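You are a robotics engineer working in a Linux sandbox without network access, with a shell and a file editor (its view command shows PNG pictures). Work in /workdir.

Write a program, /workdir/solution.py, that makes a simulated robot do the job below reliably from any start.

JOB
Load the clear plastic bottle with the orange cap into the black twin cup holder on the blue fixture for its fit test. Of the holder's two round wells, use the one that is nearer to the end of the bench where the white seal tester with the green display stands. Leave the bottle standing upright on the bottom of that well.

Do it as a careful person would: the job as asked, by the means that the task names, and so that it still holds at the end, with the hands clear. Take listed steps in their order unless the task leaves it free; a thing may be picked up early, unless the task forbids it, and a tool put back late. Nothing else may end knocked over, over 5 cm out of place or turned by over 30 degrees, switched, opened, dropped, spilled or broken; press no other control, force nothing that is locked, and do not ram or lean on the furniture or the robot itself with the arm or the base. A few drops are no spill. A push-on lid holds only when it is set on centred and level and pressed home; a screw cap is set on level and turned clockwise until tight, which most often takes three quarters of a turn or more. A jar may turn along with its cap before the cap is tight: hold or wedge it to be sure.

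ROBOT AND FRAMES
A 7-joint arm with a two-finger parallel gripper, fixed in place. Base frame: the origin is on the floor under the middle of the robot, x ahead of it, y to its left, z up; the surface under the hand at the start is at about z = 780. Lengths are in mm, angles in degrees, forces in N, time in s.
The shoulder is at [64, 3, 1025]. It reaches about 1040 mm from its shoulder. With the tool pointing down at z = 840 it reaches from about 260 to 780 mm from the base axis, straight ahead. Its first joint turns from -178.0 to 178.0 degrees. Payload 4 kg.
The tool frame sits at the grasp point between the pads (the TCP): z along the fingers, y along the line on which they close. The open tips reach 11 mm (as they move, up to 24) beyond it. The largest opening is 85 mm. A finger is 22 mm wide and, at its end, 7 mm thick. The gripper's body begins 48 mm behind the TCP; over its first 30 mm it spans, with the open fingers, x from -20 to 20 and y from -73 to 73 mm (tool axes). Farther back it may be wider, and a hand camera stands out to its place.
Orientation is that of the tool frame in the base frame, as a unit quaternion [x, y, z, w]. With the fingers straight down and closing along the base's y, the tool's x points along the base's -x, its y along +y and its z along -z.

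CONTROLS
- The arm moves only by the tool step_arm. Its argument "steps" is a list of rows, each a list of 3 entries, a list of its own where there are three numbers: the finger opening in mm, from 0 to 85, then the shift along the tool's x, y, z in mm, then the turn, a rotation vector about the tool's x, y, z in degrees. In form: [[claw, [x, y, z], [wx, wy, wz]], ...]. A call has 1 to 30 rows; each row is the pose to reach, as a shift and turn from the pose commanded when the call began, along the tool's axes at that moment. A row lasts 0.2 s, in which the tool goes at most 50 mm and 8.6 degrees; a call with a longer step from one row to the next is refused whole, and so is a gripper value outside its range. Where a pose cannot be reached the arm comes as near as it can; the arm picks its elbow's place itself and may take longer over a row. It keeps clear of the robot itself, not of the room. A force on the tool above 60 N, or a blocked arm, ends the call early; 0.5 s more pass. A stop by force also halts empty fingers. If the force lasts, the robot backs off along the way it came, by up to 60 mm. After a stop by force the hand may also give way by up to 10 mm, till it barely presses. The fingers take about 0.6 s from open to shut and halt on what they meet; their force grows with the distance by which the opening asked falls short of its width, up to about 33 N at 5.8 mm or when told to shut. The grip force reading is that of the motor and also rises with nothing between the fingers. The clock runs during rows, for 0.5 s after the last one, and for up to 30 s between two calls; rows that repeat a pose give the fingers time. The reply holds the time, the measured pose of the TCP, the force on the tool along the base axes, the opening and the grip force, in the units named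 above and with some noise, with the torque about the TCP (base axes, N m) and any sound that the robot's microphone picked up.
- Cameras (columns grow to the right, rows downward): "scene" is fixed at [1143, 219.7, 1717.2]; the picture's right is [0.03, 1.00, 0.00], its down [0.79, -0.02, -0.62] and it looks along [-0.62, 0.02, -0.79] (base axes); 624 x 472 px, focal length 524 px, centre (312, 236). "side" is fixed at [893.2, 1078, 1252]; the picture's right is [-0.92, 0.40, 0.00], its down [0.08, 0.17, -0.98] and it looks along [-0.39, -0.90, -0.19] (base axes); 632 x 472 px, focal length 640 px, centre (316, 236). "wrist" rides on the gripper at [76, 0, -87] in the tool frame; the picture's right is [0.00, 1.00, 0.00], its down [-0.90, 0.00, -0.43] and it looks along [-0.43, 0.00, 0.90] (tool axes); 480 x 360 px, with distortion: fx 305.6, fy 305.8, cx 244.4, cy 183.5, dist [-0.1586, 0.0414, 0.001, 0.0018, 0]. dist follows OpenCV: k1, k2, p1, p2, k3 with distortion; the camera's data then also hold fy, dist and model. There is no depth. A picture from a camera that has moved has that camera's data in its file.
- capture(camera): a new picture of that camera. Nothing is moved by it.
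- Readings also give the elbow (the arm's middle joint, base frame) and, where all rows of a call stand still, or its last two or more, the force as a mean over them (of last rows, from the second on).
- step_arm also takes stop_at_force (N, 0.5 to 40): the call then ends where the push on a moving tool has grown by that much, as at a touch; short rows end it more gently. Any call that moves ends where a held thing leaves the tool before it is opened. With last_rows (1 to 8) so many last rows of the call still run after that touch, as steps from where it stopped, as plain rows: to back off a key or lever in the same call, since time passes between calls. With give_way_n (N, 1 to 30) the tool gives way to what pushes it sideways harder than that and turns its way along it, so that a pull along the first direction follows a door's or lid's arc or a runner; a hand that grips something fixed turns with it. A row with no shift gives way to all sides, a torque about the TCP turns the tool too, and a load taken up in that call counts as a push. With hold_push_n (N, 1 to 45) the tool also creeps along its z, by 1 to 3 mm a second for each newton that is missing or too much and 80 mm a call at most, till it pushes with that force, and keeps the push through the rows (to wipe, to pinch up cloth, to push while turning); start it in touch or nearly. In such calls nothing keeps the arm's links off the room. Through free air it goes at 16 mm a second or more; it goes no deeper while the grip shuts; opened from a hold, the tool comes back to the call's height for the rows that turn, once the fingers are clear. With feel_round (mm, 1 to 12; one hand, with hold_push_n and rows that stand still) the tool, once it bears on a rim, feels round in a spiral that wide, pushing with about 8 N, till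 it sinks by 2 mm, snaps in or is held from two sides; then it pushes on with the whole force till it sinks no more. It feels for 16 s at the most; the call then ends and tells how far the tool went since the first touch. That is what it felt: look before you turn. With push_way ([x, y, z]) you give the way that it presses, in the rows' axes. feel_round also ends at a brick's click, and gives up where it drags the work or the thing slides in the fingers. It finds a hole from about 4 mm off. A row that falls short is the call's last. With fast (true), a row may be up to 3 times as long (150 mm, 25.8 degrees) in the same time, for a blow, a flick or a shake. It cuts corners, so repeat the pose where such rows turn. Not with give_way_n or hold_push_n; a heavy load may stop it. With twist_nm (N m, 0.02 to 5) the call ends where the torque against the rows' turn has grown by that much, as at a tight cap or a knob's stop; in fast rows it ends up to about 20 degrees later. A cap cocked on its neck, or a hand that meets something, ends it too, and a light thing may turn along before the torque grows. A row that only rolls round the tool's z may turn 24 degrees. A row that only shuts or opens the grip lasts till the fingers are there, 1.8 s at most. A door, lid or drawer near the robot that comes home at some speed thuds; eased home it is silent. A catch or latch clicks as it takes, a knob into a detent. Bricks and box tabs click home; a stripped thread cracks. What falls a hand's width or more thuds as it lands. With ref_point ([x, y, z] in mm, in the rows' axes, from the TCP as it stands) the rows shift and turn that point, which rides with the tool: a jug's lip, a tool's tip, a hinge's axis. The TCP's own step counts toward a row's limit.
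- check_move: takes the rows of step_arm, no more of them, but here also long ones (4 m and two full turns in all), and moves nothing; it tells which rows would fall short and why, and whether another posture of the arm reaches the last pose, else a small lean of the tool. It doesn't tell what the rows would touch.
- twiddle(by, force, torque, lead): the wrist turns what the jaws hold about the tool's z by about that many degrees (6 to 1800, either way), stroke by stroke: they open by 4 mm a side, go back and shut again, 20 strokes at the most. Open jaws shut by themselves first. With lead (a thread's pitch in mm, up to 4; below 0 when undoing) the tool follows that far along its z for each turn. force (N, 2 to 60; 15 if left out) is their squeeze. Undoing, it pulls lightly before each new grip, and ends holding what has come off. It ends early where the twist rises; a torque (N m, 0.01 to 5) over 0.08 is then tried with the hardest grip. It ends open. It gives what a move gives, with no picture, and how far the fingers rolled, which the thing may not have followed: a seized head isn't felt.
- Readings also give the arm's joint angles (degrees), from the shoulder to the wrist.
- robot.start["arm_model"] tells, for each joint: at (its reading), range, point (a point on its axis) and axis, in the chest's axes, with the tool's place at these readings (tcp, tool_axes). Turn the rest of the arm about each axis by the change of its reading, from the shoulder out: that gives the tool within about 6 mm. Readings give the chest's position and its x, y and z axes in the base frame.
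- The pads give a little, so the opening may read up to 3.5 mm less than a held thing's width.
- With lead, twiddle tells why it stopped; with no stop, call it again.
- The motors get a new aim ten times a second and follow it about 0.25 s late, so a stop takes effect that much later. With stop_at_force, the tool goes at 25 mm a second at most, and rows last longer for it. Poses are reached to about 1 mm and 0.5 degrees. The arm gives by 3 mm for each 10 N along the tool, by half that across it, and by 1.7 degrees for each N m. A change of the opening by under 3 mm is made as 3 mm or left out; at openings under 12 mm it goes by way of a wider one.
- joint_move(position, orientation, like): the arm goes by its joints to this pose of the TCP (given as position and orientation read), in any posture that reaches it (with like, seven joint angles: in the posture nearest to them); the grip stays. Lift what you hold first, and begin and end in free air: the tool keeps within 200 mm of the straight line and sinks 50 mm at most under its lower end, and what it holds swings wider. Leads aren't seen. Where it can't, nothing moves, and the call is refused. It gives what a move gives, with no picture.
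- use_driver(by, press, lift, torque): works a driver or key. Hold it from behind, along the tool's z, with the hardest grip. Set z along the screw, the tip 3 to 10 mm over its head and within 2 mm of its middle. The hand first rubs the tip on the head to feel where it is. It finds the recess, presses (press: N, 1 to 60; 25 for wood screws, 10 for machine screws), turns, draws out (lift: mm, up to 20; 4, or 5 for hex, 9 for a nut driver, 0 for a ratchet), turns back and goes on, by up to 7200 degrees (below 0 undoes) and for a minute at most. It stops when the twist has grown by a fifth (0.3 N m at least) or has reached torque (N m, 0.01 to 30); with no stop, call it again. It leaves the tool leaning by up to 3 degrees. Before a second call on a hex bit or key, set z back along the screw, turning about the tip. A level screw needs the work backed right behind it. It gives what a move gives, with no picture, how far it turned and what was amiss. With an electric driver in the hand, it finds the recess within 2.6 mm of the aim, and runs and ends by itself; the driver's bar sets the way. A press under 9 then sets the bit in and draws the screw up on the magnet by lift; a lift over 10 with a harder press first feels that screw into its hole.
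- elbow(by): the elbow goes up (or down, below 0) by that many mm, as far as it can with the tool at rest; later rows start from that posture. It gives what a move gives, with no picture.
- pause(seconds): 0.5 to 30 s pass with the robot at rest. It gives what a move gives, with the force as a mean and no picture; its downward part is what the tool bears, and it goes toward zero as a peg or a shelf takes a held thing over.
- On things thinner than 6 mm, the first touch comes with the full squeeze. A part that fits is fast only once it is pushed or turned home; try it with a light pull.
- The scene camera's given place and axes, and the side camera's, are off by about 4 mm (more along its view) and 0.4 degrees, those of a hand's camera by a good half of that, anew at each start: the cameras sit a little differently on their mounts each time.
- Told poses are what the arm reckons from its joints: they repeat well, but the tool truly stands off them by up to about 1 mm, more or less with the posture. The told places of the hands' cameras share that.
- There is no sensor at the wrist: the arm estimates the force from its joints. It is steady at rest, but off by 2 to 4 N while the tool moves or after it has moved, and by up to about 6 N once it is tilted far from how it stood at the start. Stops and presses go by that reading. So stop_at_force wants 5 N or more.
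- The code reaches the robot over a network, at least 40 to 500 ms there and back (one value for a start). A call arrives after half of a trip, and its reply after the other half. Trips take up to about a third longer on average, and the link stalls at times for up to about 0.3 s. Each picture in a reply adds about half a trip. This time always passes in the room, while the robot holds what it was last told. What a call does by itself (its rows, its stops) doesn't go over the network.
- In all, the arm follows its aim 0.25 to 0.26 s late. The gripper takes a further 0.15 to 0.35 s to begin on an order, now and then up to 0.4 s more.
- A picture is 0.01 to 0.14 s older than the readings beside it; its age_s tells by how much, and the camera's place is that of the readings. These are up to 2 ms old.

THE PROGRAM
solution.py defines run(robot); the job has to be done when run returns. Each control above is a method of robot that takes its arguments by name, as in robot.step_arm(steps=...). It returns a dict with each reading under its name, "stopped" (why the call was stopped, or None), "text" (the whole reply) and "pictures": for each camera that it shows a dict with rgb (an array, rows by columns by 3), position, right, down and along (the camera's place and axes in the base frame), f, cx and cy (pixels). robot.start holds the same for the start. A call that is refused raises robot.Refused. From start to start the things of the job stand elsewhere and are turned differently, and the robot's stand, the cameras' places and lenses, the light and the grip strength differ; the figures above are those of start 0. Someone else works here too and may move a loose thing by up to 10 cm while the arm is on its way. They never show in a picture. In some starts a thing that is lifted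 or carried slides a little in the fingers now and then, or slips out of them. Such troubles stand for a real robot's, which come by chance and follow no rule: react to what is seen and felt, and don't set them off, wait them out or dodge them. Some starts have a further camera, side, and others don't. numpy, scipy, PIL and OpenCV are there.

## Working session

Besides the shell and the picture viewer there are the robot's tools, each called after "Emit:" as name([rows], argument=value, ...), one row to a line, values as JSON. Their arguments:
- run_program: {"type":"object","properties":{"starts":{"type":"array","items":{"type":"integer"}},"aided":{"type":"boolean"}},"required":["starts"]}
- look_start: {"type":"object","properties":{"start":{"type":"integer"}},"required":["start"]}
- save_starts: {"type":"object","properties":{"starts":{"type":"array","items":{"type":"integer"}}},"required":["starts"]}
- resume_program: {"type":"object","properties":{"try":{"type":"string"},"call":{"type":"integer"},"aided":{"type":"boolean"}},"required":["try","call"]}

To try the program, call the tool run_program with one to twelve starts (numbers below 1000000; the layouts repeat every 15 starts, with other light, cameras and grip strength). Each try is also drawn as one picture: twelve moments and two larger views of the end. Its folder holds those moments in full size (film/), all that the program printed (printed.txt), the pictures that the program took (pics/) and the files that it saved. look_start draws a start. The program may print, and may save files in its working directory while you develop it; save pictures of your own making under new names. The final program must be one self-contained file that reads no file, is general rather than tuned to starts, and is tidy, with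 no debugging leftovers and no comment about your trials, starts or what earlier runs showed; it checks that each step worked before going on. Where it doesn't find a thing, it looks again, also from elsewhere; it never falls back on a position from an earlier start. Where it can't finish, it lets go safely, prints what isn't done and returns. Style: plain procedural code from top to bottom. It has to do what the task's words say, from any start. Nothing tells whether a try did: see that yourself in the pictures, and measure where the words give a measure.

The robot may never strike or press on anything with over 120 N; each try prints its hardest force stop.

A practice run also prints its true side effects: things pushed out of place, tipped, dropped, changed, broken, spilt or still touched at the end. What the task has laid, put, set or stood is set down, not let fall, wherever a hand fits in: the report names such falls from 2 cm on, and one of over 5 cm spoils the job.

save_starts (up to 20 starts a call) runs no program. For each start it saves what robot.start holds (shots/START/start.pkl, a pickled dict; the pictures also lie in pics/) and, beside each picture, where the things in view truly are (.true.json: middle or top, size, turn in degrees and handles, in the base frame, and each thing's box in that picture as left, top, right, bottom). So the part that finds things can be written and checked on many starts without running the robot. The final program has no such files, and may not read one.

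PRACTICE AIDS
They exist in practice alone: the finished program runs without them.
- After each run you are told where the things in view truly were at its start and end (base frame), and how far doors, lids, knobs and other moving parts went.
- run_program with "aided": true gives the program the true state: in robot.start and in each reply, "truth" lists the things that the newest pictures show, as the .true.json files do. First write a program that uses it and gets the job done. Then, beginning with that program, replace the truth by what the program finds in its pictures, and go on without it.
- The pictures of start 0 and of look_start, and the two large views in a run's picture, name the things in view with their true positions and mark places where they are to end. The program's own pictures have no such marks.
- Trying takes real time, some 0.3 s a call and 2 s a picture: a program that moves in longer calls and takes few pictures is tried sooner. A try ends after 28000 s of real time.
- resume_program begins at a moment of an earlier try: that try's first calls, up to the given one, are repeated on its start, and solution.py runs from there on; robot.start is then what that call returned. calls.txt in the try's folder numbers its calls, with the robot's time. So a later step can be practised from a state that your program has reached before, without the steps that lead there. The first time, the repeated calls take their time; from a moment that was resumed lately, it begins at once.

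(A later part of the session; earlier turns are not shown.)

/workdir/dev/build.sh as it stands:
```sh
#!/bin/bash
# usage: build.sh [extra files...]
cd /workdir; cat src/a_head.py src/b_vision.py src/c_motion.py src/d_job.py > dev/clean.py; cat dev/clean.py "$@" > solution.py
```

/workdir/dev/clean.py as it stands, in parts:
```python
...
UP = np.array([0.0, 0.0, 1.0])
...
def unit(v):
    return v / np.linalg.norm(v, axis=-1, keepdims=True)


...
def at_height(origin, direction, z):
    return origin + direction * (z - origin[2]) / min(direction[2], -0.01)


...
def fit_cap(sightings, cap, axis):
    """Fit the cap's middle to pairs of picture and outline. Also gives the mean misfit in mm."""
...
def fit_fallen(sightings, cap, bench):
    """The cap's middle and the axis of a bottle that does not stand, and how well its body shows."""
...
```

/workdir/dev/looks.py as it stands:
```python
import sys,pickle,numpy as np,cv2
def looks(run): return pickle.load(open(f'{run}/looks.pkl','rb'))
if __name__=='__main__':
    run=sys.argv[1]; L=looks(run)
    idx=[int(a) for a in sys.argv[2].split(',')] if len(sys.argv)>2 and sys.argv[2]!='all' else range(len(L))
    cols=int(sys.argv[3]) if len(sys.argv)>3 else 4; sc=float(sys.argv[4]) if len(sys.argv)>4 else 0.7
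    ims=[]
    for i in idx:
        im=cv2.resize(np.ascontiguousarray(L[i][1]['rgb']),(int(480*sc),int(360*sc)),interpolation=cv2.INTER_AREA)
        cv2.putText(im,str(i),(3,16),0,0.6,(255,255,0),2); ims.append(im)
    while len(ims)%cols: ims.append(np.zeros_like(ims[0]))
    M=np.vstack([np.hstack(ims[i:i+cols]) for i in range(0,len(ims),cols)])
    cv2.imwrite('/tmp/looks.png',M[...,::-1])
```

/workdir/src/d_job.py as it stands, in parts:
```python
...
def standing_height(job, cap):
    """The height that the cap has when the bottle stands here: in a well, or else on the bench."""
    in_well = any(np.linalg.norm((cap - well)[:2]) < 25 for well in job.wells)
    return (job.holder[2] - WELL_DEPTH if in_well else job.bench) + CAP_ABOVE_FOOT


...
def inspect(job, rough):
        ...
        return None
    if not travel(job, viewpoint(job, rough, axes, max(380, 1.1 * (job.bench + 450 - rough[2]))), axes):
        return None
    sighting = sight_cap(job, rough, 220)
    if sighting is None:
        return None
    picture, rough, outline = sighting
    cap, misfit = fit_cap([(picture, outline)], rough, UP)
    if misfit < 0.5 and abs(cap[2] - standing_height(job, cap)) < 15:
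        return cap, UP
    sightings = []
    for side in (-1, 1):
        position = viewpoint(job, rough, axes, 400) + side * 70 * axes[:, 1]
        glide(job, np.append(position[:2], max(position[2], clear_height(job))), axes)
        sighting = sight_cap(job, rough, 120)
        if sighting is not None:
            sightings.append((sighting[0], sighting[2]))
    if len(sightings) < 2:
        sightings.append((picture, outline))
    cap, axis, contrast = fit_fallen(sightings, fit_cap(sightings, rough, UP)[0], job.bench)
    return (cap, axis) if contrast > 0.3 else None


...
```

Emit:
run_program(starts=[13,14,16,17,19,20,21,22,23,24,25,26])

```text
start 13: the program ran to its end; ended at 58 s after 31 calls; force stops 0; side effects: none; picture: runs/008_start13/film.png
truly, at the start (base frame, mm): plastic bottle middle [405.0, 159.0, 875.0], turned -30.0 degrees; bottle cap middle [405.0, 159.0, 965.0], turned -30.0 degrees
truly, at the end (base frame, mm): plastic bottle middle [820.0, 60.0, 1032.0], turned -91.0 degrees; bottle cap middle [820.0, 60.0, 1121.0], turned -91.0 degrees; front hold-down finger middle [696.0, -20.0, 1019.0], turned to 0.0 degrees (shut 0.0, open 80.0); front probe tip middle [725.0, 46.0, 1004.0], slid to 3.4 (shut 0.0, open 4.0); twin cup holder middle [815.0, 7.0, 969.0], turned -129.0 degrees; left probe tip middle [814.0, 129.0, 1008.0], slid to 2.9 (shut 0.0, open 4.0); black star knob middle [669.0, 23.0, 960.0], turned to 0.0 degrees (shut 0.0, open 270.0); rear hold-down finger middle [900.0, -38.0, 1020.0], turned to -0.0 degrees (shut 0.0, open 80.0); clamp lever middle [624.0, 5.0, 954.0], turned to 0.0 degrees (shut 0.0, open 75.0); brass thumb screw middle [636.0, -3.0, 921.0], turned to 0.0 degrees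 (shut 0.0, open 360.0); rear steel lock screw middle [905.0, -94.0, 964.0], turned to 0.0 degrees (shut 0.0, open 180.0)
truly, parts that move: front hold-down finger turns from 0 (shut) to 80 (open) degrees: 0 at the start, 0 to 0 on the way, 0 at the end; clamp lever turns from 0 (shut) to 75 (open) degrees: 0 at the start, 0 to 0 on the way, 0 at the end; front probe tip slides from 0 (shut) to 4 (open) mm: 3.2 at the start, 3.2 to 3.4 on the way, 3.4 at the end; black star knob turns from 0 (shut) to 270 (open) degrees: 0 at the start, 0 to 0 on the way, 0 at the end; brass thumb screw turns from 0 (shut) to 360 (open) degrees: 0 at the start, 0 to 0 on the way, 0 at the end; left probe tip slides from 0 (shut) to 4 (open) mm: 3 at the start, 2.9 to 3 on the way, 2.9 at the end; rear hold-down finger turns from 0 (shut) to 80 (open) degrees: -0 at the start, -0 to -0 on the way, -0 at the end; rear steel lock screw turns from 0 (shut) to 180 (open) degrees: 0 at the start, 0 to 0 on the way, 0 at the end
Done: the bottle stands upright on the bottom of the well nearer to the seal tester.

start 14: the program ran to its end; ended at 62 s after 30 calls; force stops 0; side effects: none; picture: runs/008_start14/film.png
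truly, at the start (base frame, mm): plastic bottle middle [439.0, 344.0, 875.0], turned 8.0 degrees; bottle cap middle [439.0, 344.0, 965.0], turned 8.0 degrees
truly, at the end (base frame, mm): plastic bottle middle [819.0, 61.0, 1032.0], turned -50.0 degrees; front cup well top [820.0, 62.0, 936.0], turned -129.0 degrees; bottle cap middle [819.0, 61.0, 1121.0], turned -50.0 degrees; front hold-down finger middle [696.0, -20.0, 1019.0], turned to 0.0 degrees (shut 0.0, open 80.0); front probe tip middle [725.0, 46.0, 1004.0], slid to 3.4 (shut 0.0, open 4.0); twin cup holder middle [815.0, 7.0, 969.0], turned -129.0 degrees; left probe tip middle [814.0, 129.0, 1008.0], slid to 2.9 (shut 0.0, open 4.0); black star knob middle [669.0, 24.0, 960.0], turned to 0.0 degrees (shut 0.0, open 270.0); rear hold-down finger middle [900.0, -38.0, 1020.0], turned to -0.0 degrees (shut 0.0, open 80.0); clamp lever middle [624.0, 5.0, 954.0], turned to 0.0 degrees (shut 0.0, open 75.0); rear steel lock screw middle [905.0, -94.0, 964.0], turned to 0.0 degrees (shut 0.0, open 180.0)
truly, parts that move: front hold-down finger turns from 0 (shut) to 80 (open) degrees: 0 at the start, 0 to 0 on the way, 0 at the end; clamp lever turns from 0 (shut) to 75 (open) degrees: 0 at the start, 0 to 0 on the way, 0 at the end; black star knob turns from 0 (shut) to 270 (open) degrees: 0 at the start, 0 to 0 on the way, 0 at the end; front probe tip slides from 0 (shut) to 4 (open) mm: 3.2 at the start, 3.2 to 3.4 on the way, 3.4 at the end; rear hold-down finger turns from 0 (shut) to 80 (open) degrees: -0 at the start, -0 to -0 on the way, -0 at the end; left probe tip slides from 0 (shut) to 4 (open) mm: 3 at the start, 2.9 to 3 on the way, 2.9 at the end; brass thumb screw turns from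 0 (shut) to 360 (open) degrees: 0 at the start, 0 to 0 on the way, 0 at the end; rear steel lock screw turns from 0 (shut) to 180 (open) degrees: 0 at the start, 0 to 0 on the way, 0 at the end
Done: the bottle stands upright on the bottom of the well nearer to the seal tester.

start 16: the program ran to its end; ended at 55 s after 28 calls; force stops 0; side effects: none; picture: runs/008_start16/film.png
truly, at the start (base frame, mm): plastic bottle middle [372.0, 236.0, 875.0], turned -8.0 degrees; bottle cap middle [372.0, 236.0, 965.0], turned -8.0 degrees
truly, at the end (base frame, mm): plastic bottle middle [820.0, 62.0, 1032.0], turned -81.0 degrees; bottle cap middle [820.0, 62.0, 1121.0], turned -81.0 degrees; front hold-down finger middle [696.0, -20.0, 1019.0], turned to 0.0 degrees (shut 0.0, open 80.0); front probe tip middle [725.0, 46.0, 1004.0], slid to 3.4 (shut 0.0, open 4.0); twin cup holder middle [815.0, 7.0, 969.0], turned -129.0 degrees; left probe tip middle [814.0, 129.0, 1008.0], slid to 2.9 (shut 0.0, open 4.0); black star knob middle [669.0, 23.0, 960.0], turned to 0.0 degrees (shut 0.0, open 270.0); rear hold-down finger middle [900.0, -38.0, 1020.0], turned to -0.0 degrees (shut 0.0, open 80.0); clamp lever middle [624.0, 5.0, 954.0], turned to 0.0 degrees (shut 0.0, open 75.0); rear steel lock screw middle [905.0, -94.0, 964.0], turned to 0.0 degrees (shut 0.0, open 180.0)
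truly, parts that move: front hold-down finger turns from 0 (shut) to 80 (open) degrees: 0 at the start, 0 to 0 on the way, 0 at the end; clamp lever turns from 0 (shut) to 75 (open) degrees: 0 at the start, 0 to 0 on the way, 0 at the end; front probe tip slides from 0 (shut) to 4 (open) mm: 3.2 at the start, 3.2 to 3.4 on the way, 3.4 at the end; black star knob turns from 0 (shut) to 270 (open) degrees: 0 at the start, 0 to 0 on the way, 0 at the end; left probe tip slides from 0 (shut) to 4 (open) mm: 3 at the start, 2.9 to 3 on the way, 2.9 at the end; rear hold-down finger turns from 0 (shut) to 80 (open) degrees: -0 at the start, -0 to -0 on the way, -0 at the end; rear steel lock screw turns from 0 (shut) to 180 (open) degrees: 0 at the start, 0 to 0 on the way, 0 at the end; front finger sleeve slides from 0 (shut) to 1 (open) mm: 0.1 at the start, 0.1 to 0.1 on the way, 0.1 at the end
Done: the bottle stands upright on the bottom of the well nearer to the seal tester.

start 17: the program ran to its end; ended at 61 s after 30 calls; force stops 0; side effects: none; picture: runs/008_start17/film.png
truly, at the start (base frame, mm): plastic bottle middle [329.0, 333.0, 875.0], turned 24.0 degrees; front cup well top [820.0, 112.0, 936.0], turned -129.0 degrees; bottle cap middle [329.0, 333.0, 965.0], turned 24.0 degrees; clamp lever middle [624.0, 55.0, 954.0], turned to 0.0 degrees (shut 0.0, open 75.0); black star knob middle [669.0, 73.0, 960.0], turned to 0.0 degrees (shut 0.0, open 270.0)
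truly, at the end (base frame, mm): plastic bottle middle [821.0, 112.0, 1032.0], turned -49.0 degrees; front cup well top [820.0, 112.0, 936.0], turned -129.0 degrees; bottle cap middle [821.0, 112.0, 1121.0], turned -49.0 degrees; front hold-down finger middle [696.0, 30.0, 1019.0], turned to 0.0 degrees (shut 0.0, open 80.0); front probe tip middle [725.0, 96.0, 1004.0], slid to 3.4 (shut 0.0, open 4.0); twin cup holder middle [815.0, 57.0, 969.0], turned -129.0 degrees; left probe tip middle [814.0, 179.0, 1008.0], slid to 2.9 (shut 0.0, open 4.0); black star knob middle [669.0, 73.0, 960.0], turned to 0.0 degrees (shut 0.0, open 270.0); rear hold-down finger middle [900.0, 12.0, 1020.0], turned to -0.0 degrees (shut 0.0, open 80.0); clamp lever middle [624.0, 55.0, 954.0], turned to 0.0 degrees (shut 0.0, open 75.0); rear steel lock screw middle [905.0, -44.0, 964.0], turned to 0.0 degrees (shut 0.0, open 180.0)
truly, parts that move: clamp lever turns from 0 (shut) to 75 (open) degrees: 0 at the start, 0 to 0 on the way, 0 at the end; black star knob turns from 0 (shut) to 270 (open) degrees: 0 at the start, 0 to 0 on the way, 0 at the end; front hold-down finger turns from 0 (shut) to 80 (open) degrees: 0 at the start, 0 to 0 on the way, 0 at the end; front probe tip slides from 0 (shut) to 4 (open) mm: 3.2 at the start, 3.2 to 3.4 on the way, 3.4 at the end; left probe tip slides from 0 (shut) to 4 (open) mm: 3 at the start, 2.9 to 3 on the way, 2.9 at the end; rear hold-down finger turns from 0 (shut) to 80 (open) degrees: -0 at the start, -0 to -0 on the way, -0 at the end; rear steel lock screw turns from 0 (shut) to 180 (open) degrees: 0 at the start, 0 to 0 on the way, 0 at the end; front finger sleeve slides from 0 (shut) to 1 (open) mm: 0.1 at the start,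 0.1 to 0.1 on the way, 0.1 at the end
Done: the bottle stands upright on the bottom of the well nearer to the seal tester.

start 19: the program ran to its end; ended at 58 s after 28 calls; force stops 0; side effects: none; picture: runs/008_start19/film.png
truly, at the start (base frame, mm): plastic bottle middle [395.0, 123.0, 875.0], turned -26.0 degrees; front cup well top [820.0, 62.0, 936.0], turned -129.0 degrees; bottle cap middle [395.0, 123.0, 965.0], turned -26.0 degrees
truly, at the end (base frame, mm): plastic bottle middle [820.0, 61.0, 1032.0], turned -92.0 degrees; front cup well top [820.0, 62.0, 936.0], turned -129.0 degrees; bottle cap middle [819.0, 61.0, 1121.0], turned -92.0 degrees; front hold-down finger middle [696.0, -20.0, 1019.0], turned to 0.0 degrees (shut 0.0, open 80.0); front probe tip middle [725.0, 46.0, 1004.0], slid to 3.4 (shut 0.0, open 4.0); twin cup holder middle [815.0, 7.0, 969.0], turned -129.0 degrees; left probe tip middle [814.0, 129.0, 1008.0], slid to 2.9 (shut 0.0, open 4.0); black star knob middle [669.0, 23.0, 960.0], turned to 0.0 degrees (shut 0.0, open 270.0); rear hold-down finger middle [900.0, -38.0, 1020.0], turned to -0.0 degrees (shut 0.0, open 80.0); clamp lever middle [624.0, 5.0, 954.0], turned to 0.0 degrees (shut 0.0, open 75.0)
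truly, parts that move: front hold-down finger turns from 0 (shut) to 80 (open) degrees: 0 at the start, 0 to 0 on the way, 0 at the end; clamp lever turns from 0 (shut) to 75 (open) degrees: 0 at the start, 0 to 0 on the way, 0 at the end; front probe tip slides from 0 (shut) to 4 (open) mm: 3.2 at the start, 3.2 to 3.4 on the way, 3.4 at the end; black star knob turns from 0 (shut) to 270 (open) degrees: 0 at the start, 0 to 0 on the way, 0 at the end; left probe tip slides from 0 (shut) to 4 (open) mm: 3 at the start, 2.9 to 3 on the way, 2.9 at the end; rear hold-down finger turns from 0 (shut) to 80 (open) degrees: -0 at the start, -0 to -0 on the way, -0 at the end; rear steel lock screw turns from 0 (shut) to 180 (open) degrees: 0 at the start, 0 to 0 on the way, 0 at the end; front finger sleeve slides from 0 (shut) to 1 (open) mm: 0.1 at the start, 0.1 to 0.1 on the way, 0.1 at the end
Done: the bottle stands upright on the bottom of the well nearer to the seal tester.

start 20: the program ran to its end; ended at 64 s after 30 calls; force stops 0; side effects: none; picture: runs/008_start20/film.png
truly, at the start (base frame, mm): plastic bottle middle [329.0, 198.0, 875.0], turned -162.0 degrees; front cup well top [820.0, 62.0, 936.0], turned -129.0 degrees; bottle cap middle [329.0, 198.0, 965.0], turned -162.0 degrees
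truly, at the end (base frame, mm): plastic bottle middle [818.0, 63.0, 1032.0], turned 116.0 degrees; front cup well top [820.0, 62.0, 936.0], turned -129.0 degrees; bottle cap middle [818.0, 63.0, 1121.0], turned 116.0 degrees; front hold-down finger middle [696.0, -20.0, 1019.0], turned to 0.0 degrees (shut 0.0, open 80.0); front probe tip middle [725.0, 46.0, 1004.0], slid to 3.4 (shut 0.0, open 4.0); twin cup holder middle [815.0, 7.0, 969.0], turned -129.0 degrees; left probe tip middle [814.0, 129.0, 1008.0], slid to 2.9 (shut 0.0, open 4.0); black star knob middle [669.0, 23.0, 960.0], turned to 0.0 degrees (shut 0.0, open 270.0); rear hold-down finger middle [900.0, -38.0, 1020.0], turned to -0.0 degrees (shut 0.0, open 80.0); clamp lever middle [624.0, 5.0, 954.0], turned to 0.0 degrees (shut 0.0, open 75.0)
truly, parts that move: front hold-down finger turns from 0 (shut) to 80 (open) degrees: 0 at the start, 0 to 0 on the way, 0 at the end; clamp lever turns from 0 (shut) to 75 (open) degrees: 0 at the start, 0 to 0 on the way, 0 at the end; front probe tip slides from 0 (shut) to 4 (open) mm: 3.2 at the start, 3.2 to 3.4 on the way, 3.4 at the end; black star knob turns from 0 (shut) to 270 (open) degrees: 0 at the start, 0 to 0 on the way, 0 at the end; left probe tip slides from 0 (shut) to 4 (open) mm: 3 at the start, 2.9 to 3 on the way, 2.9 at the end; rear hold-down finger turns from 0 (shut) to 80 (open) degrees: -0 at the start, -0 to -0 on the way, -0 at the end; rear steel lock screw turns from 0 (shut) to 180 (open) degrees: 0 at the start, 0 to 0 on the way, 0 at the end; front finger sleeve slides from 0 (shut) to 1 (open) mm: 0.1 at the start, 0.1 to 0.1 on the way, 0.1 at the end
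Done: the bottle stands upright on the bottom of the well nearer to the seal tester.

start 21: the program ran to its end; ended at 59 s after 28 calls; force stops 0; side effects: none; picture: runs/008_start21/film.png
truly, at the start (base frame, mm): plastic bottle middle [372.0, 142.0, 875.0], turned 129.0 degrees; front cup well top [820.0, 62.0, 936.0], turned -129.0 degrees; bottle cap middle [372.0, 142.0, 965.0], turned 129.0 degrees; clamp lever middle [624.0, 5.0, 954.0], turned to 0.0 degrees (shut 0.0, open 75.0); front hold-down finger middle [696.0, -20.0, 1019.0], turned to 0.0 degrees (shut 0.0, open 80.0); brass thumb screw middle [636.0, -3.0, 921.0], turned to 0.0 degrees (shut 0.0, open 360.0); black star knob middle [669.0, 23.0, 960.0], turned to 0.0 degrees (shut 0.0, open 270.0); front probe tip middle [725.0, 46.0, 1004.0], slid to 3.2 (shut 0.0, open 4.0); hex key middle [385.0, -210.0, 782.0], turned -70.0 degrees
truly, at the end (base frame, mm): plastic bottle middle [820.0, 62.0, 1032.0], turned 59.0 degrees; front cup well top [820.0, 62.0, 936.0], turned -129.0 degrees; bottle cap middle [820.0, 62.0, 1121.0], turned 59.0 degrees; front hold-down finger middle [696.0, -20.0, 1019.0], turned to 0.0 degrees (shut 0.0, open 80.0); front probe tip middle [725.0, 46.0, 1004.0], slid to 3.4 (shut 0.0, open 4.0); twin cup holder middle [815.0, 7.0, 969.0], turned -129.0 degrees; left probe tip middle [814.0, 129.0, 1008.0], slid to 2.9 (shut 0.0, open 4.0); black star knob middle [669.0, 23.0, 960.0], turned to 0.0 degrees (shut 0.0, open 270.0); rear hold-down finger middle [900.0, -38.0, 1020.0], turned to -0.0 degrees (shut 0.0, open 80.0); clamp lever middle [624.0, 5.0, 954.0], turned to 0.0 degrees (shut 0.0, open 75.0); brass thumb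 screw middle [636.0, -3.0, 921.0], turned to 0.0 degrees (shut 0.0, open 360.0); rear steel lock screw middle [905.0, -94.0, 964.0], turned to 0.0 degrees (shut 0.0, open 180.0)
truly, parts that move: clamp lever turns from 0 (shut) to 75 (open) degrees: 0 at the start, 0 to 0 on the way, 0 at the end; front hold-down finger turns from 0 (shut) to 80 (open) degrees: 0 at the start, 0 to 0 on the way, 0 at the end; brass thumb screw turns from 0 (shut) to 360 (open) degrees: 0 at the start, 0 to 0 on the way, 0 at the end; black star knob turns from 0 (shut) to 270 (open) degrees: 0 at the start, 0 to 0 on the way, 0 at the end; front probe tip slides from 0 (shut) to 4 (open) mm: 3.2 at the start, 3.2 to 3.4 on the way, 3.4 at the end; left probe tip slides from 0 (shut) to 4 (open) mm: 3 at the start, 2.9 to 3 on the way, 2.9 at the end; rear hold-down finger turns from 0 (shut) to 80 (open) degrees: -0 at the start, -0 to -0 on the way, -0 at the end; rear steel lock screw turns from 0 (shut) to 180 (open) degrees: 0 at the start, 0 to 0 on the way, 0 at the end
Done: the bottle stands upright on the bottom of the well nearer to the seal tester.

start 22: the program ran to its end; ended at 73 s after 32 calls; force stops 0; side effects: none; picture: runs/008_start22/film.png
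truly, at the start (base frame, mm): plastic bottle middle [360.0, 232.0, 875.0], turned -172.0 degrees; bottle cap middle [360.0, 232.0, 965.0], turned -172.0 degrees
truly, at the end (base frame, mm): plastic bottle middle [820.0, 62.0, 1032.0], turned 115.0 degrees; bottle cap middle [820.0, 61.0, 1121.0], turned 115.0 degrees; front hold-down finger middle [696.0, -20.0, 1019.0], turned to 0.0 degrees (shut 0.0, open 80.0); front probe tip middle [725.0, 46.0, 1004.0], slid to 3.4 (shut 0.0, open 4.0); twin cup holder middle [815.0, 7.0, 969.0], turned -129.0 degrees; left probe tip middle [814.0, 129.0, 1008.0], slid to 2.9 (shut 0.0, open 4.0); black star knob middle [669.0, 24.0, 960.0], turned to 0.0 degrees (shut 0.0, open 270.0); rear hold-down finger middle [900.0, -38.0, 1020.0], turned to -0.0 degrees (shut 0.0, open 80.0); clamp lever middle [624.0, 5.0, 954.0], turned to 0.0 degrees (shut 0.0, open 75.0); brass thumb screw middle [636.0, -2.0, 921.0], turned to 0.0 degrees (shut 0.0, open 360.0); rear steel lock screw middle [905.0, -94.0, 964.0], turned to 0.0 degrees (shut 0.0, open 180.0)
truly, parts that move: front hold-down finger turns from 0 (shut) to 80 (open) degrees: 0 at the start, 0 to 0 on the way, 0 at the end; front probe tip slides from 0 (shut) to 4 (open) mm: 3.2 at the start, 3.2 to 3.4 on the way, 3.4 at the end; clamp lever turns from 0 (shut) to 75 (open) degrees: 0 at the start, 0 to 0 on the way, 0 at the end; black star knob turns from 0 (shut) to 270 (open) degrees: 0 at the start, 0 to 0 on the way, 0 at the end; brass thumb screw turns from 0 (shut) to 360 (open) degrees: 0 at the start, 0 to 0 on the way, 0 at the end; left probe tip slides from 0 (shut) to 4 (open) mm: 3 at the start, 2.9 to 3 on the way, 2.9 at the end; rear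 hold-down finger turns from 0 (shut) to 80 (open) degrees: -0 at the start, -0 to -0 on the way, -0 at the end; rear steel lock screw turns from 0 (shut) to 180 (open) degrees: 0 at the start, 0 to 0 on the way, 0 at the end
Done: the bottle stands upright on the bottom of the well nearer to the seal tester.

start 23: the program ran to its end; ended at 57 s after 28 calls; force stops 0; side effects: none; picture: runs/008_start23/film.png
truly, at the start (base frame, mm): plastic bottle middle [294.0, 350.0, 875.0], turned 77.0 degrees; front cup well top [820.0, 62.0, 936.0], turned -129.0 degrees; clamp lever middle [624.0, 5.0, 954.0], turned to 0.0 degrees (shut 0.0, open 75.0); front hold-down finger middle [696.0, -20.0, 1019.0], turned to 0.0 degrees (shut 0.0, open 80.0); brass thumb screw middle [636.0, -3.0, 921.0], turned to 0.0 degrees (shut 0.0, open 360.0); black star knob middle [669.0, 23.0, 960.0], turned to 0.0 degrees (shut 0.0, open 270.0); front probe tip middle [725.0, 46.0, 1004.0], slid to 3.2 (shut 0.0, open 4.0)
truly, at the end (base frame, mm): plastic bottle middle [822.0, 60.0, 1032.0], turned -15.0 degrees; front cup well top [820.0, 62.0, 936.0], turned -129.0 degrees; bottle cap middle [822.0, 60.0, 1121.0], turned -15.0 degrees; front hold-down finger middle [696.0, -20.0, 1019.0], turned to 0.0 degrees (shut 0.0, open 80.0); front probe tip middle [725.0, 46.0, 1004.0], slid to 3.4 (shut 0.0, open 4.0); twin cup holder middle [815.0, 7.0, 969.0], turned -129.0 degrees; black star knob middle [669.0, 23.0, 960.0], turned to 0.0 degrees (shut 0.0, open 270.0); rear hold-down finger middle [900.0, -38.0, 1020.0], turned to -0.0 degrees (shut 0.0, open 80.0); clamp lever middle [624.0, 5.0, 954.0], turned to 0.0 degrees (shut 0.0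, open 75.0); rear steel lock screw middle [905.0, -94.0, 964.0], turned to 0.0 degrees (shut 0.0, open 180.0)
truly, parts that move: clamp lever turns from 0 (shut) to 75 (open) degrees: 0 at the start, 0 to 0 on the way, 0 at the end; front hold-down finger turns from 0 (shut) to 80 (open) degrees: 0 at the start, 0 to 0 on the way, 0 at the end; brass thumb screw turns from 0 (shut) to 360 (open) degrees: 0 at the start, 0 to 0 on the way, 0 at the end; black star knob turns from 0 (shut) to 270 (open) degrees: 0 at the start, 0 to 0 on the way, 0 at the end; front probe tip slides from 0 (shut) to 4 (open) mm: 3.2 at the start, 3.2 to 3.4 on the way, 3.4 at the end; rear hold-down finger turns from 0 (shut) to 80 (open) degrees: -0 at the start, -0 to -0 on the way, -0 at the end; rear steel lock screw turns from 0 (shut) to 180 (open) degrees: 0 at the start, 0 to 0 on the way, 0 at the end; front finger sleeve slides from 0 (shut) to 1 (open) mm: 0.1 at the start, 0.1 to 0.1 on the way, 0.1 at the end
Done: the bottle stands upright on the bottom of the well nearer to the seal tester.

start 24: the program ran to its end; ended at 70 s after 30 calls; force stops 0; side effects: none; picture: runs/008_start24/film.png
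truly, at the start (base frame, mm): plastic bottle middle [421.0, 157.0, 875.0], turned -74.0 degrees; front cup well top [820.0, 12.0, 936.0], turned -129.0 degrees; clamp lever middle [624.0, -45.0, 954.0], turned to 0.0 degrees (shut 0.0, open 75.0); bottle cap middle [421.0, 157.0, 965.0], turned -74.0 degrees; front hold-down finger middle [696.0, -70.0, 1019.0], turned to 0.0 degrees (shut 0.0, open 80.0); brass thumb screw middle [636.0, -53.0, 921.0], turned to 0.0 degrees (shut 0.0, open 360.0); black star knob middle [669.0, -27.0, 960.0], turned to 0.0 degrees (shut 0.0, open 270.0); hex key middle [520.0, -151.0, 782.0], turned -70.0 degrees
truly, at the end (base frame, mm): plastic bottle middle [820.0, 10.0, 1032.0], turned -138.0 degrees; front cup well top [820.0, 12.0, 936.0], turned -129.0 degrees; bottle cap middle [820.0, 10.0, 1121.0], turned -138.0 degrees; front hold-down finger middle [696.0, -70.0, 1019.0], turned to 0.0 degrees (shut 0.0, open 80.0); front probe tip middle [725.0, -4.0, 1004.0], slid to 3.4 (shut 0.0, open 4.0); twin cup holder middle [815.0, -43.0, 969.0], turned -129.0 degrees; left probe tip middle [814.0, 79.0, 1008.0], slid to 2.9 (shut 0.0, open 4.0); black star knob middle [669.0, -27.0, 960.0], turned to 0.0 degrees (shut 0.0, open 270.0); rear hold-down finger middle [900.0, -88.0, 1020.0], turned to -0.0 degrees (shut 0.0, open 80.0); clamp lever middle [624.0, -45.0, 954.0], turned to 0.0 degrees (shut 0.0, open 75.0); rear steel lock screw middle [905.0, -144.0, 964.0], turned to 0.0 degrees (shut 0.0, open 180.0)
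truly, parts that move: clamp lever turns from 0 (shut) to 75 (open) degrees: 0 at the start, 0 to 0 on the way, 0 at the end; front hold-down finger turns from 0 (shut) to 80 (open) degrees: 0 at the start, 0 to 0 on the way, 0 at the end; brass thumb screw turns from 0 (shut) to 360 (open) degrees: 0 at the start, 0 to 0 on the way, 0 at the end; black star knob turns from 0 (shut) to 270 (open) degrees: 0 at the start, 0 to 0 on the way, 0 at the end; front probe tip slides from 0 (shut) to 4 (open) mm: 3.2 at the start, 3.2 to 3.4 on the way, 3.4 at the end; left probe tip slides from 0 (shut) to 4 (open) mm: 3 at the start, 2.9 to 3 on the way, 2.9 at the end; rear hold-down finger turns from 0 (shut) to 80 (open) degrees: -0 at the start, -0 to -0 on the way, -0 at the end; rear steel lock screw turns from 0 (shut) to 180 (open) degrees: 0 at the start, 0 to 0 on the way, 0 at the end
Done: the bottle stands upright on the bottom of the well nearer to the seal tester.

start 25: the program ran to its end; ended at 63 s after 28 calls; force stops 0; side effects: none; picture: runs/008_start25/film.png
truly, at the start (base frame, mm): plastic bottle middle [370.0, 228.0, 875.0], turned -180.0 degrees; front cup well top [820.0, 62.0, 936.0], turned -129.0 degrees; bottle cap middle [370.0, 228.0, 965.0], turned -180.0 degrees
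truly, at the end (base frame, mm): plastic bottle middle [820.0, 63.0, 1032.0], turned 109.0 degrees; front cup well top [820.0, 62.0, 936.0], turned -129.0 degrees; bottle cap middle [820.0, 63.0, 1121.0], turned 109.0 degrees; front hold-down finger middle [696.0, -20.0, 1019.0], turned to 0.0 degrees (shut 0.0, open 80.0); front probe tip middle [725.0, 46.0, 1004.0], slid to 3.4 (shut 0.0, open 4.0); twin cup holder middle [815.0, 7.0, 969.0], turned -129.0 degrees; left probe tip middle [814.0, 129.0, 1008.0], slid to 2.9 (shut 0.0, open 4.0); black star knob middle [669.0, 24.0, 960.0], turned to 0.0 degrees (shut 0.0, open 270.0); rear hold-down finger middle [900.0, -38.0, 1020.0], turned to -0.0 degrees (shut 0.0, open 80.0); clamp lever middle [624.0, 5.0, 954.0], turned to 0.0 degrees (shut 0.0, open 75.0); brass thumb screw middle [636.0, -2.0, 921.0], turned to 0.0 degrees (shut 0.0, open 360.0); rear steel lock screw middle [905.0, -94.0, 964.0], turned to 0.0 degrees (shut 0.0, open 180.0)
truly, parts that move: front hold-down finger turns from 0 (shut) to 80 (open) degrees: 0 at the start, 0 to 0 on the way, 0 at the end; clamp lever turns from 0 (shut) to 75 (open) degrees: 0 at the start, 0 to 0 on the way, 0 at the end; front probe tip slides from 0 (shut) to 4 (open) mm: 3.2 at the start, 3.2 to 3.4 on the way, 3.4 at the end; black star knob turns from 0 (shut) to 270 (open) degrees: 0 at the start, 0 to 0 on the way, 0 at the end; brass thumb screw turns from 0 (shut) to 360 (open) degrees: 0 at the start, 0 to 0 on the way, 0 at the end; left probe tip slides from 0 (shut) to 4 (open) mm: 3 at the start, 2.9 to 3 on the way, 2.9 at the end; rear hold-down finger turns from 0 (shut) to 80 (open) degrees: -0 at the start, -0 to -0 on the way, -0 at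 the end; rear steel lock screw turns from 0 (shut) to 180 (open) degrees: 0 at the start, 0 to 0 on the way, 0 at the end
Done: the bottle stands upright on the bottom of the well nearer to the seal tester.

start 26: the program ran to its end; ended at 86 s after 45 calls; force stops 0; side effects: none; picture: runs/008_start26/film.png
truly, at the start (base frame, mm): plastic bottle middle [363.0, 424.0, 875.0], turned -124.0 degrees; clamp lever middle [624.0, 5.0, 954.0], turned to 0.0 degrees (shut 0.0, open 75.0); front hold-down finger middle [696.0, -20.0, 1019.0], turned to 0.0 degrees (shut 0.0, open 80.0); black star knob middle [669.0, 23.0, 960.0], turned to 0.0 degrees (shut 0.0, open 270.0); brass thumb screw middle [636.0, -3.0, 921.0], turned to 0.0 degrees (shut 0.0, open 360.0); front probe tip middle [725.0, 46.0, 1004.0], slid to 3.2 (shut 0.0, open 4.0); bottle cap middle [363.0, 424.0, 965.0], turned -124.0 degrees
truly, at the end (base frame, mm): plastic bottle middle [820.0, 60.0, 1032.0], turned 160.0 degrees; bottle cap middle [820.0, 60.0, 1121.0], turned 160.0 degrees; front hold-down finger middle [696.0, -20.0, 1019.0], turned to 0.0 degrees (shut 0.0, open 80.0); front probe tip middle [725.0, 46.0, 1004.0], slid to 3.4 (shut 0.0, open 4.0); twin cup holder middle [815.0, 7.0, 969.0], turned -129.0 degrees; left probe tip middle [814.0, 129.0, 1008.0], slid to 2.9 (shut 0.0, open 4.0); black star knob middle [669.0, 23.0, 960.0], turned to 0.0 degrees (shut 0.0, open 270.0); rear hold-down finger middle [900.0, -38.0, 1020.0], turned to -0.0 degrees (shut 0.0, open 80.0); clamp lever middle [624.0, 5.0, 954.0], turned to 0.0 degrees (shut 0.0, open 75.0); rear steel lock screw middle [905.0, -94.0, 964.0], turned to 0.0 degrees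 (shut 0.0, open 180.0)
truly, parts that move: clamp lever turns from 0 (shut) to 75 (open) degrees: 0 at the start, 0 to 0 on the way, 0 at the end; front hold-down finger turns from 0 (shut) to 80 (open) degrees: 0 at the start, 0 to 0 on the way, 0 at the end; black star knob turns from 0 (shut) to 270 (open) degrees: 0 at the start, 0 to 0 on the way, 0 at the end; brass thumb screw turns from 0 (shut) to 360 (open) degrees: 0 at the start, 0 to 0 on the way, 0 at the end; front probe tip slides from 0 (shut) to 4 (open) mm: 3.2 at the start, 3.2 to 3.4 on the way, 3.4 at the end; left probe tip slides from 0 (shut) to 4 (open) mm: 3 at the start, 2.9 to 3 on the way, 2.9 at the end; rear hold-down finger turns from 0 (shut) to 80 (open) degrees: -0 at the start, -0 to -0 on the way, -0 at the end; rear steel lock screw turns from 0 (shut) to 180 (open) degrees: 0 at the start, 0 to 0 on the way, 0 at the end
Done: the bottle stands upright on the bottom of the well nearer to the seal tester.
```

```bash
cd /workdir && sed -n '/likely_caps/,$p' runs/008_start26/trace.txt | cut -c1-200 | grep -v "grip_axes\|fit_cap"; for d in runs/008_*; do echo $d $(grep -h "camera_offset\|^fit_wells" $d/trace.txt | sed 's/.*-> //') $(grep -h check_hold $d/trace.txt | sed 's/.*inhand//') $(grep -c 'measure_cap.*None' $d/trace.txt); done
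```

```text
likely_caps(pic) -> ([360.2, 425.9, 964.6])
  travel([376.4, 248.0, 1168.4],[-0.07, 0.86, -0.5]) -> True @27.1 [376.8, 247.6, 1168.1] w85.0 F[2.1, 0.6, 0.4] q[-4, 7, -1, 106, -60, 86, 114]  
  look() -> pic #5
 inspect([360.2, 425.9, 964.6]) -> ([360.8, 429.3, 954.0],[0.0, 0.0, 1.0])
find_bottle() -> ([360.8, 429.3, 954.0],[0.0, 0.0, 1.0])
 glide([364.2, 390.5, 998.5],[-0.08, 0.86, -0.5],100) -> True @30.9 [363.3, 389.9, 997.9] w85.0 F[1.2, 0.3, 1.5] q[11, 24, -12, 121, -81, 52, 137]  
  look() -> pic #6
 measure_cap([360.8, 429.3, 954.0],[0.0, 0.0, 1.0],130) -> [362.9, 423.6, 962.7]
 glide([366.3, 384.8, 1007.2],[-0.08, 0.86, -0.5],100) -> True @32.5 [366.2, 384.7, 1007.5] w85.0 F[0.5, 0.3, -0.5] q[11, 23, -12, 120, -80, 53, 136]  
  look() -> pic #7
 measure_cap([362.9, 423.6, 962.7],[0.0, 0.0, 1.0],130) -> [362.6, 424.0, 962.4]
 glide([362.6, 424.0, 963.4],[-0.08, 0.86, -0.5],100) -> True @36.0 [362.0, 424.3, 962.4] w85.0 F[0.9, -0.6, 0.8] q[15, 30, -14, 120, -89, 47, 145]  
  look() -> pic #8
 measure_cap([362.6, 424.0, 962.4],[0.0, 0.0, 1.0],130) -> [363.2, 423.4, 963.0]
 glide([363.2, 423.4, 964.0],[-0.08, 0.86, -0.5],100) -> True @37.5 [364.1, 423.5, 965.1] w85.0 F[0.4, 0.1, 0.4] q[15, 30, -14, 120, -88, 47, 144]  
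  look() -> pic #9
 measure_cap([363.2, 423.4, 963.0],[0.0, 0.0, 1.0],130) -> [363.1, 423.7, 963.0]
 set_grip(0.00) -> None @40.3 [363.3, 423.6, 964.8] w41.3 F[0.9, 0.3, 1.0] q[15, 30, -14, 121, -89, 47, 145]  
take_hold([360.8, 429.3, 954.0],[0.0, 0.0, 1.0]) -> True
  glide([363.3, 423.6, 1255.6],[-0.07, 0.86, -0.5]) -> False @42.6 [363.7, 422.6, 1159.1] w26.9 F[0.8, 0.8, -0.7] q[15, 11, -12, 103, -65, 59, 101] stopped in row 9: the held thing left the tool; the 
 carry_over([819.6, 62.2, 936.6],[0.79, 0.36, -0.5]) -> False
load([819.6, 62.2, 1016.6]) -> False
set_grip(85.00) -> None @44.8 [363.7, 422.9, 1159.4] w85.0 F[0.8, 0.5, -0.5] q[15, 11, -12, 103, -65, 60, 101]  
 look() -> pic #10
 look(scene) -> pic #11
 likely_caps(pic) -> ([370.3, 423.4, 964.6])
  travel([383.2, 245.3, 1168.4],[-0.06, 0.86, -0.5]) -> True @47.8 [383.5, 244.7, 1168.2] w85.0 F[1.3, -0.4, 0.4] q[-5, 7, -1, 105, -59, 85, 113]  
  look() -> pic #12
 inspect([370.3, 423.4, 964.6]) -> ([369.2, 426.9, 953.5],[0.0, 0.0, 1.0])
find_bottle() -> ([369.2, 426.9, 953.5],[0.0, 0.0, 1.0])
 glide([371.9, 388.0, 998.0],[-0.06, 0.86, -0.5],100) -> True @51.7 [371.7, 389.4, 998.9] w85.0 F[2.6, 0.2, 1.5] q[11, 25, -12, 121, -82, 52, 138]  
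  look() -> pic #13
 measure_cap([369.2, 426.9, 953.5],[0.0, 0.0, 1.0],130) -> [371.0, 420.9, 962.6]
 glide([373.8, 382.0, 1007.1],[-0.06, 0.86, -0.5],100) -> True @53.4 [374.4, 381.7, 1006.8] w85.0 F[1.8, 1.2, -0.6] q[10, 24, -11, 120, -80, 54, 136]  
  look() -> pic #14
 measure_cap([371.0, 420.9, 962.6],[0.0, 0.0, 1.0],130) -> [370.9, 420.7, 962.0]
 glide([370.9, 420.7, 963.0],[-0.06, 0.86, -0.5],100) -> True @56.9 [370.0, 421.2, 962.6] w85.0 F[1.4, 0.0, 0.2] q[15, 31, -14, 120, -89, 47, 145]  
  look() -> pic #15
 measure_cap([370.9, 420.7, 962.0],[0.0, 0.0, 1.0],130) -> [371.2, 420.5, 962.7]
 set_grip(0.00) -> None @59.9 [370.1, 420.9, 962.8] w40.9 F[0.8, -0.5, -0.1] q[15, 30, -14, 120, -89, 47, 145]  
take_hold([369.2, 426.9, 953.5],[0.0, 0.0, 1.0]) -> True
  glide([370.1, 420.9, 1255.6],[-0.06, 0.86, -0.5]) -> True @63.2 [369.8, 420.8, 1256.2] w40.9 F[2.3, -1.5, -0.2] q[15, 7, -11, 88, -58, 68, 83]  
  glide([820.1, 62.4, 1255.7],[0.79, 0.36, -0.5],130.00) -> True @68.9 [820.1, 62.7, 1255.4] w40.9 F[1.2, 0.8, -1.3] q[3, 29, 16, 58, -50, 48, 52]  
    look() -> pic #16
   measure_cap([819.7, 62.5, 1255.3],[0.0, 0.0, 1.0],20) -> [820.5, 62.2, 1255.8]
  check_hold() -> True inhand [0.4, 0.0, -0.02]
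 carry_over([819.6, 62.2, 936.6],[0.79, 0.36, -0.5]) -> True
 glide([819.5, 62.1, 1215.2],[0.79, 0.36, -0.5],50) -> True @71.3 [820.2, 62.1, 1215.9] w40.9 F[1.6, 0.4, 0.1] q[1, 29, 13, 65, -54, 42, 58]  
  glide([819.5, 62.1, 1127.2],[0.79, 0.36, -0.5],25) -> True @76.0 [818.8, 63.1, 1126.7] w40.9 F[1.2, 1.7, -0.9] q[-2, 32, 6, 77, -66, 33, 77]  
  glide([819.5, 62.1, 1112.2],[0.79, 0.36, -0.5],8) -> False @78.9 [819.2, 62.7, 1119.1] w40.9 F[0.7, 1.5, 0.8] q[-3, 32, 4, 79, -68, 31, 80] stopped in row 11: the force on the tool changed by as muc
    look() -> pic #17
   measure_cap([819.4, 62.8, 1119.5],[0.0, 0.0, 1.0],20) -> [819.1, 62.0, 1119.3]
  check_hold() -> True inhand [-0.01, 0.0, -0.48]
 lower_onto([819.6, 62.2, 936.6],[0.79, 0.36, -0.5]) -> True
load([819.6, 62.2, 1016.6]) -> True
set_grip(85.00) -> None @81.1 [819.3, 62.2, 1119.1] w85.0 F[1.2, 1.4, -0.4] q[-3, 32, 5, 78, -67, 31, 79]  
glide([764.2, 37.0, 1184.2],[0.79, 0.36, -0.5],70) -> True @83.4 [763.5, 36.5, 1184.2] w85.0 F[2.0, 0.6, -1.4] q[-4, 22, 8, 82, -61, 37, 72]  
 glide([719.3, 15.8, 1225.6],[0.79, 0.36, -0.5]) -> True @85.0 [720.3, 15.8, 1225.1] w85.0 F[1.8, 2.0, -0.8] q[-6, 16, 10, 83, -58, 43, 69]  
  look() -> pic #18
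 measure_cap([819.6, 62.2, 1120.6],[0.0, 0.0, 1.0],60) -> [819.2, 60.3, 1119.1]
stands_in([819.6, 62.2, 1016.6]) -> True
runs/008_start13 ([-0.2, 1.3, -1.1],0.72) ([827.1, 13.4, 1016.4, 97.5],0.77) [-1.1, -0.0, 0.4] [-0.73, -0.0, -0.33] 0
runs/008_start14 ([1.7, -1.7, 0.7],0.70) ([826.4, 12.3, 1016.0, 97.5],0.71) [-0.04, -0.0, -0.02] [-0.78, 0.0, 0.1] 0
runs/008_start16 ([1.1, -2.4, -2.9],0.72) ([826.3, 13.1, 1015.3, 97.6],0.76) [-0.2, 0.0, 1.2] [0.02, 0.0, 0.69] 0
runs/008_start17 ([-0.1, -0.5, 1.1],0.71) ([827.0, 63.8, 1016.6, 97.3],0.77) [-0.31, -0.0, -0.62] [-0.35, -0.0, -0.64] 0
runs/008_start19 ([-1.7, 0.3, 0.3],0.71) ([826.9, 11.2, 1017.0, 97.4],0.76) [-0.5, 0.0, -0.78] [-0.37, 0.0, -0.49] 0
runs/008_start20 ([-1.7, 1.7, -1.5],0.69) ([826.7, 13.7, 1016.2, 97.5],0.71) [-1.8, 0.0, 0.9] [-1.4, -0.0, 0.2] 0
runs/008_start21 ([2.7, -2.3, -0.5],0.70) ([825.9, 12.9, 1016.2, 97.2],0.70) [-0.9, 0.0, 1.4] [-0.79, 0.0, 0.62] 0
runs/008_start22 ([0.6, 2.5, -1.1],0.69) ([827.2, 14.1, 1016.2, 97.2],0.73) [-1.4, -0.0, 1.0] [-1.4, -0.0, 1.4] 0
runs/008_start23 ([0.6, 0.4, -5.3],0.64) ([827.2, 12.1, 1016.3, 97.3],0.76) [-0.4, 0.0, 1.1] [-0.53, 0.0, 0.75] 0
runs/008_start24 ([-0.4, -1.8, -3.6],0.65) ([825.5, -38.1, 1015.6, 97.3],0.74) [-0.07, -0.0, 0.99] [-0.09, -0.0, 0.8] 0
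runs/008_start25 ([0.8, -0.5, 1.5],0.73) ([826.1, 12.8, 1016.2, 97.2],0.73) [-1.1, 0.0, 0.3] [-1.1, -0.0, 0.5] 0
runs/008_start26 ([1.9, 0.7, 2.1],0.74) ([826.0, 13.1, 1016.6, 97.5],0.75) [0.4, 0.0, -0.02] [-0.01, 0.0, -0.48] 0
```

```bash
cd /workdir && python3 dev/looks.py runs/008_start26 all 5 0.55
```

```text
(no output)
```

View /tmp/looks.png

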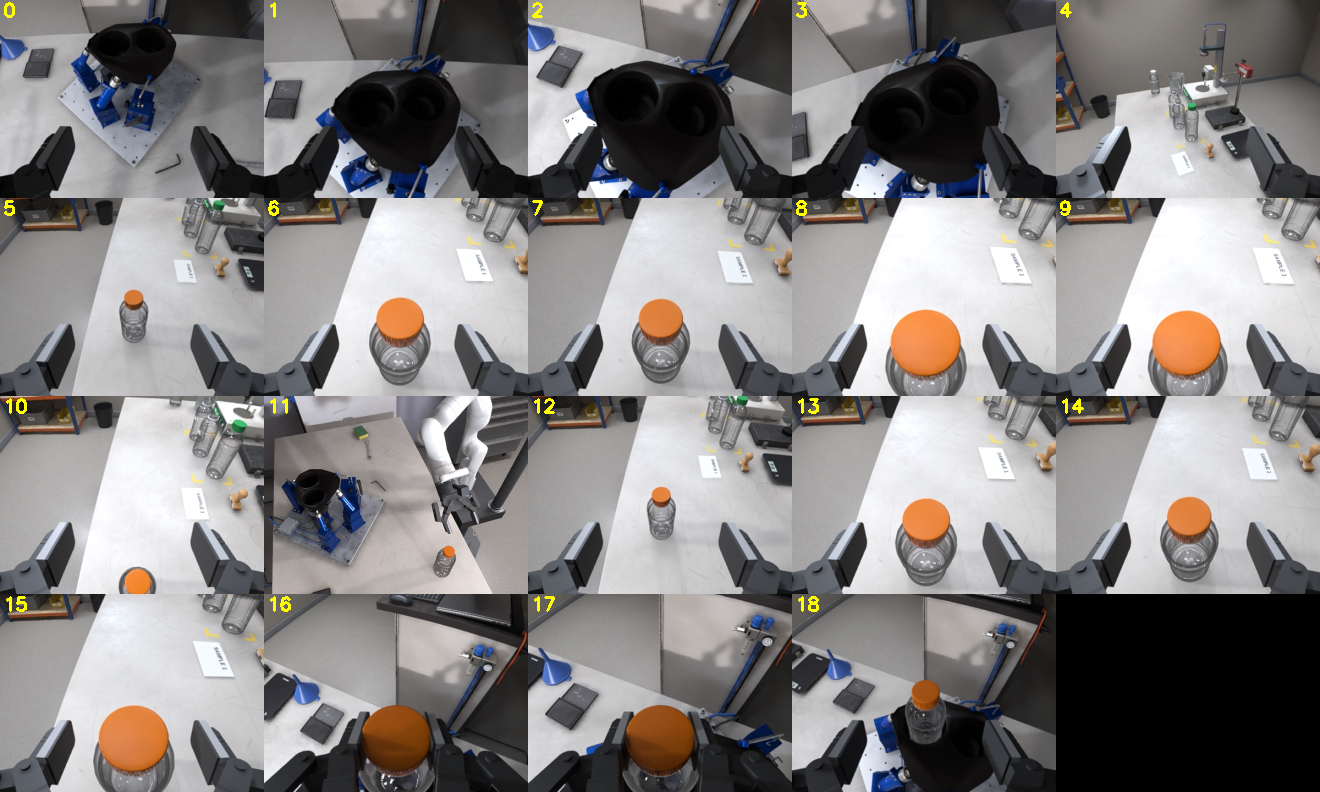

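```bash
cd /workdir && python3 - <<'E'
p='src/d_job.py'; s=open(p).read()
s=s.replace('''    if misfit < 0.5 and abs(cap[2] - standing_height(job, cap)) < 15:
        return cap, UP
''','''    drop = standing_height(job, cap) - cap[2]
    if misfit < 0.5 and -10 < drop < 20:
        return at_height(picture["position"], unit(cap - picture["position"]), cap[2] + drop), UP
''')
s=s.replace('''    cap, axis, contrast = fit_fallen(sightings, fit_cap(sightings, rough, UP)[0], job.bench)
''','''    cap, misfit = fit_cap(sightings, rough, UP)
    if misfit < 1 and abs(standing_height(job, cap) - cap[2]) < 10:
        return cap, UP
    cap, axis, contrast = fit_fallen(sightings, cap, job.bench)
''')
open(p,'w').write(s)
E
dev/build.sh dev/trace.py
cat > dev/summ.sh <<'E'
#!/bin/bash
for d in "$@"; do echo $d $(grep -h "camera_offset" $d/trace.txt | sed 's/.*-> //') hold $(grep -h check_hold $d/trace.txt | sed 's/.*inhand//') none=$(grep -c 'measure_cap.*None' $d/trace.txt) takes=$(grep -c ^take_hold $d/trace.txt) left=$(grep -c 'left the tool' $d/trace.txt) lowers=$(grep -c 'lower_onto' $d/trace.txt); done
E
chmod +x dev/summ.sh
```

```text
(no output)
```

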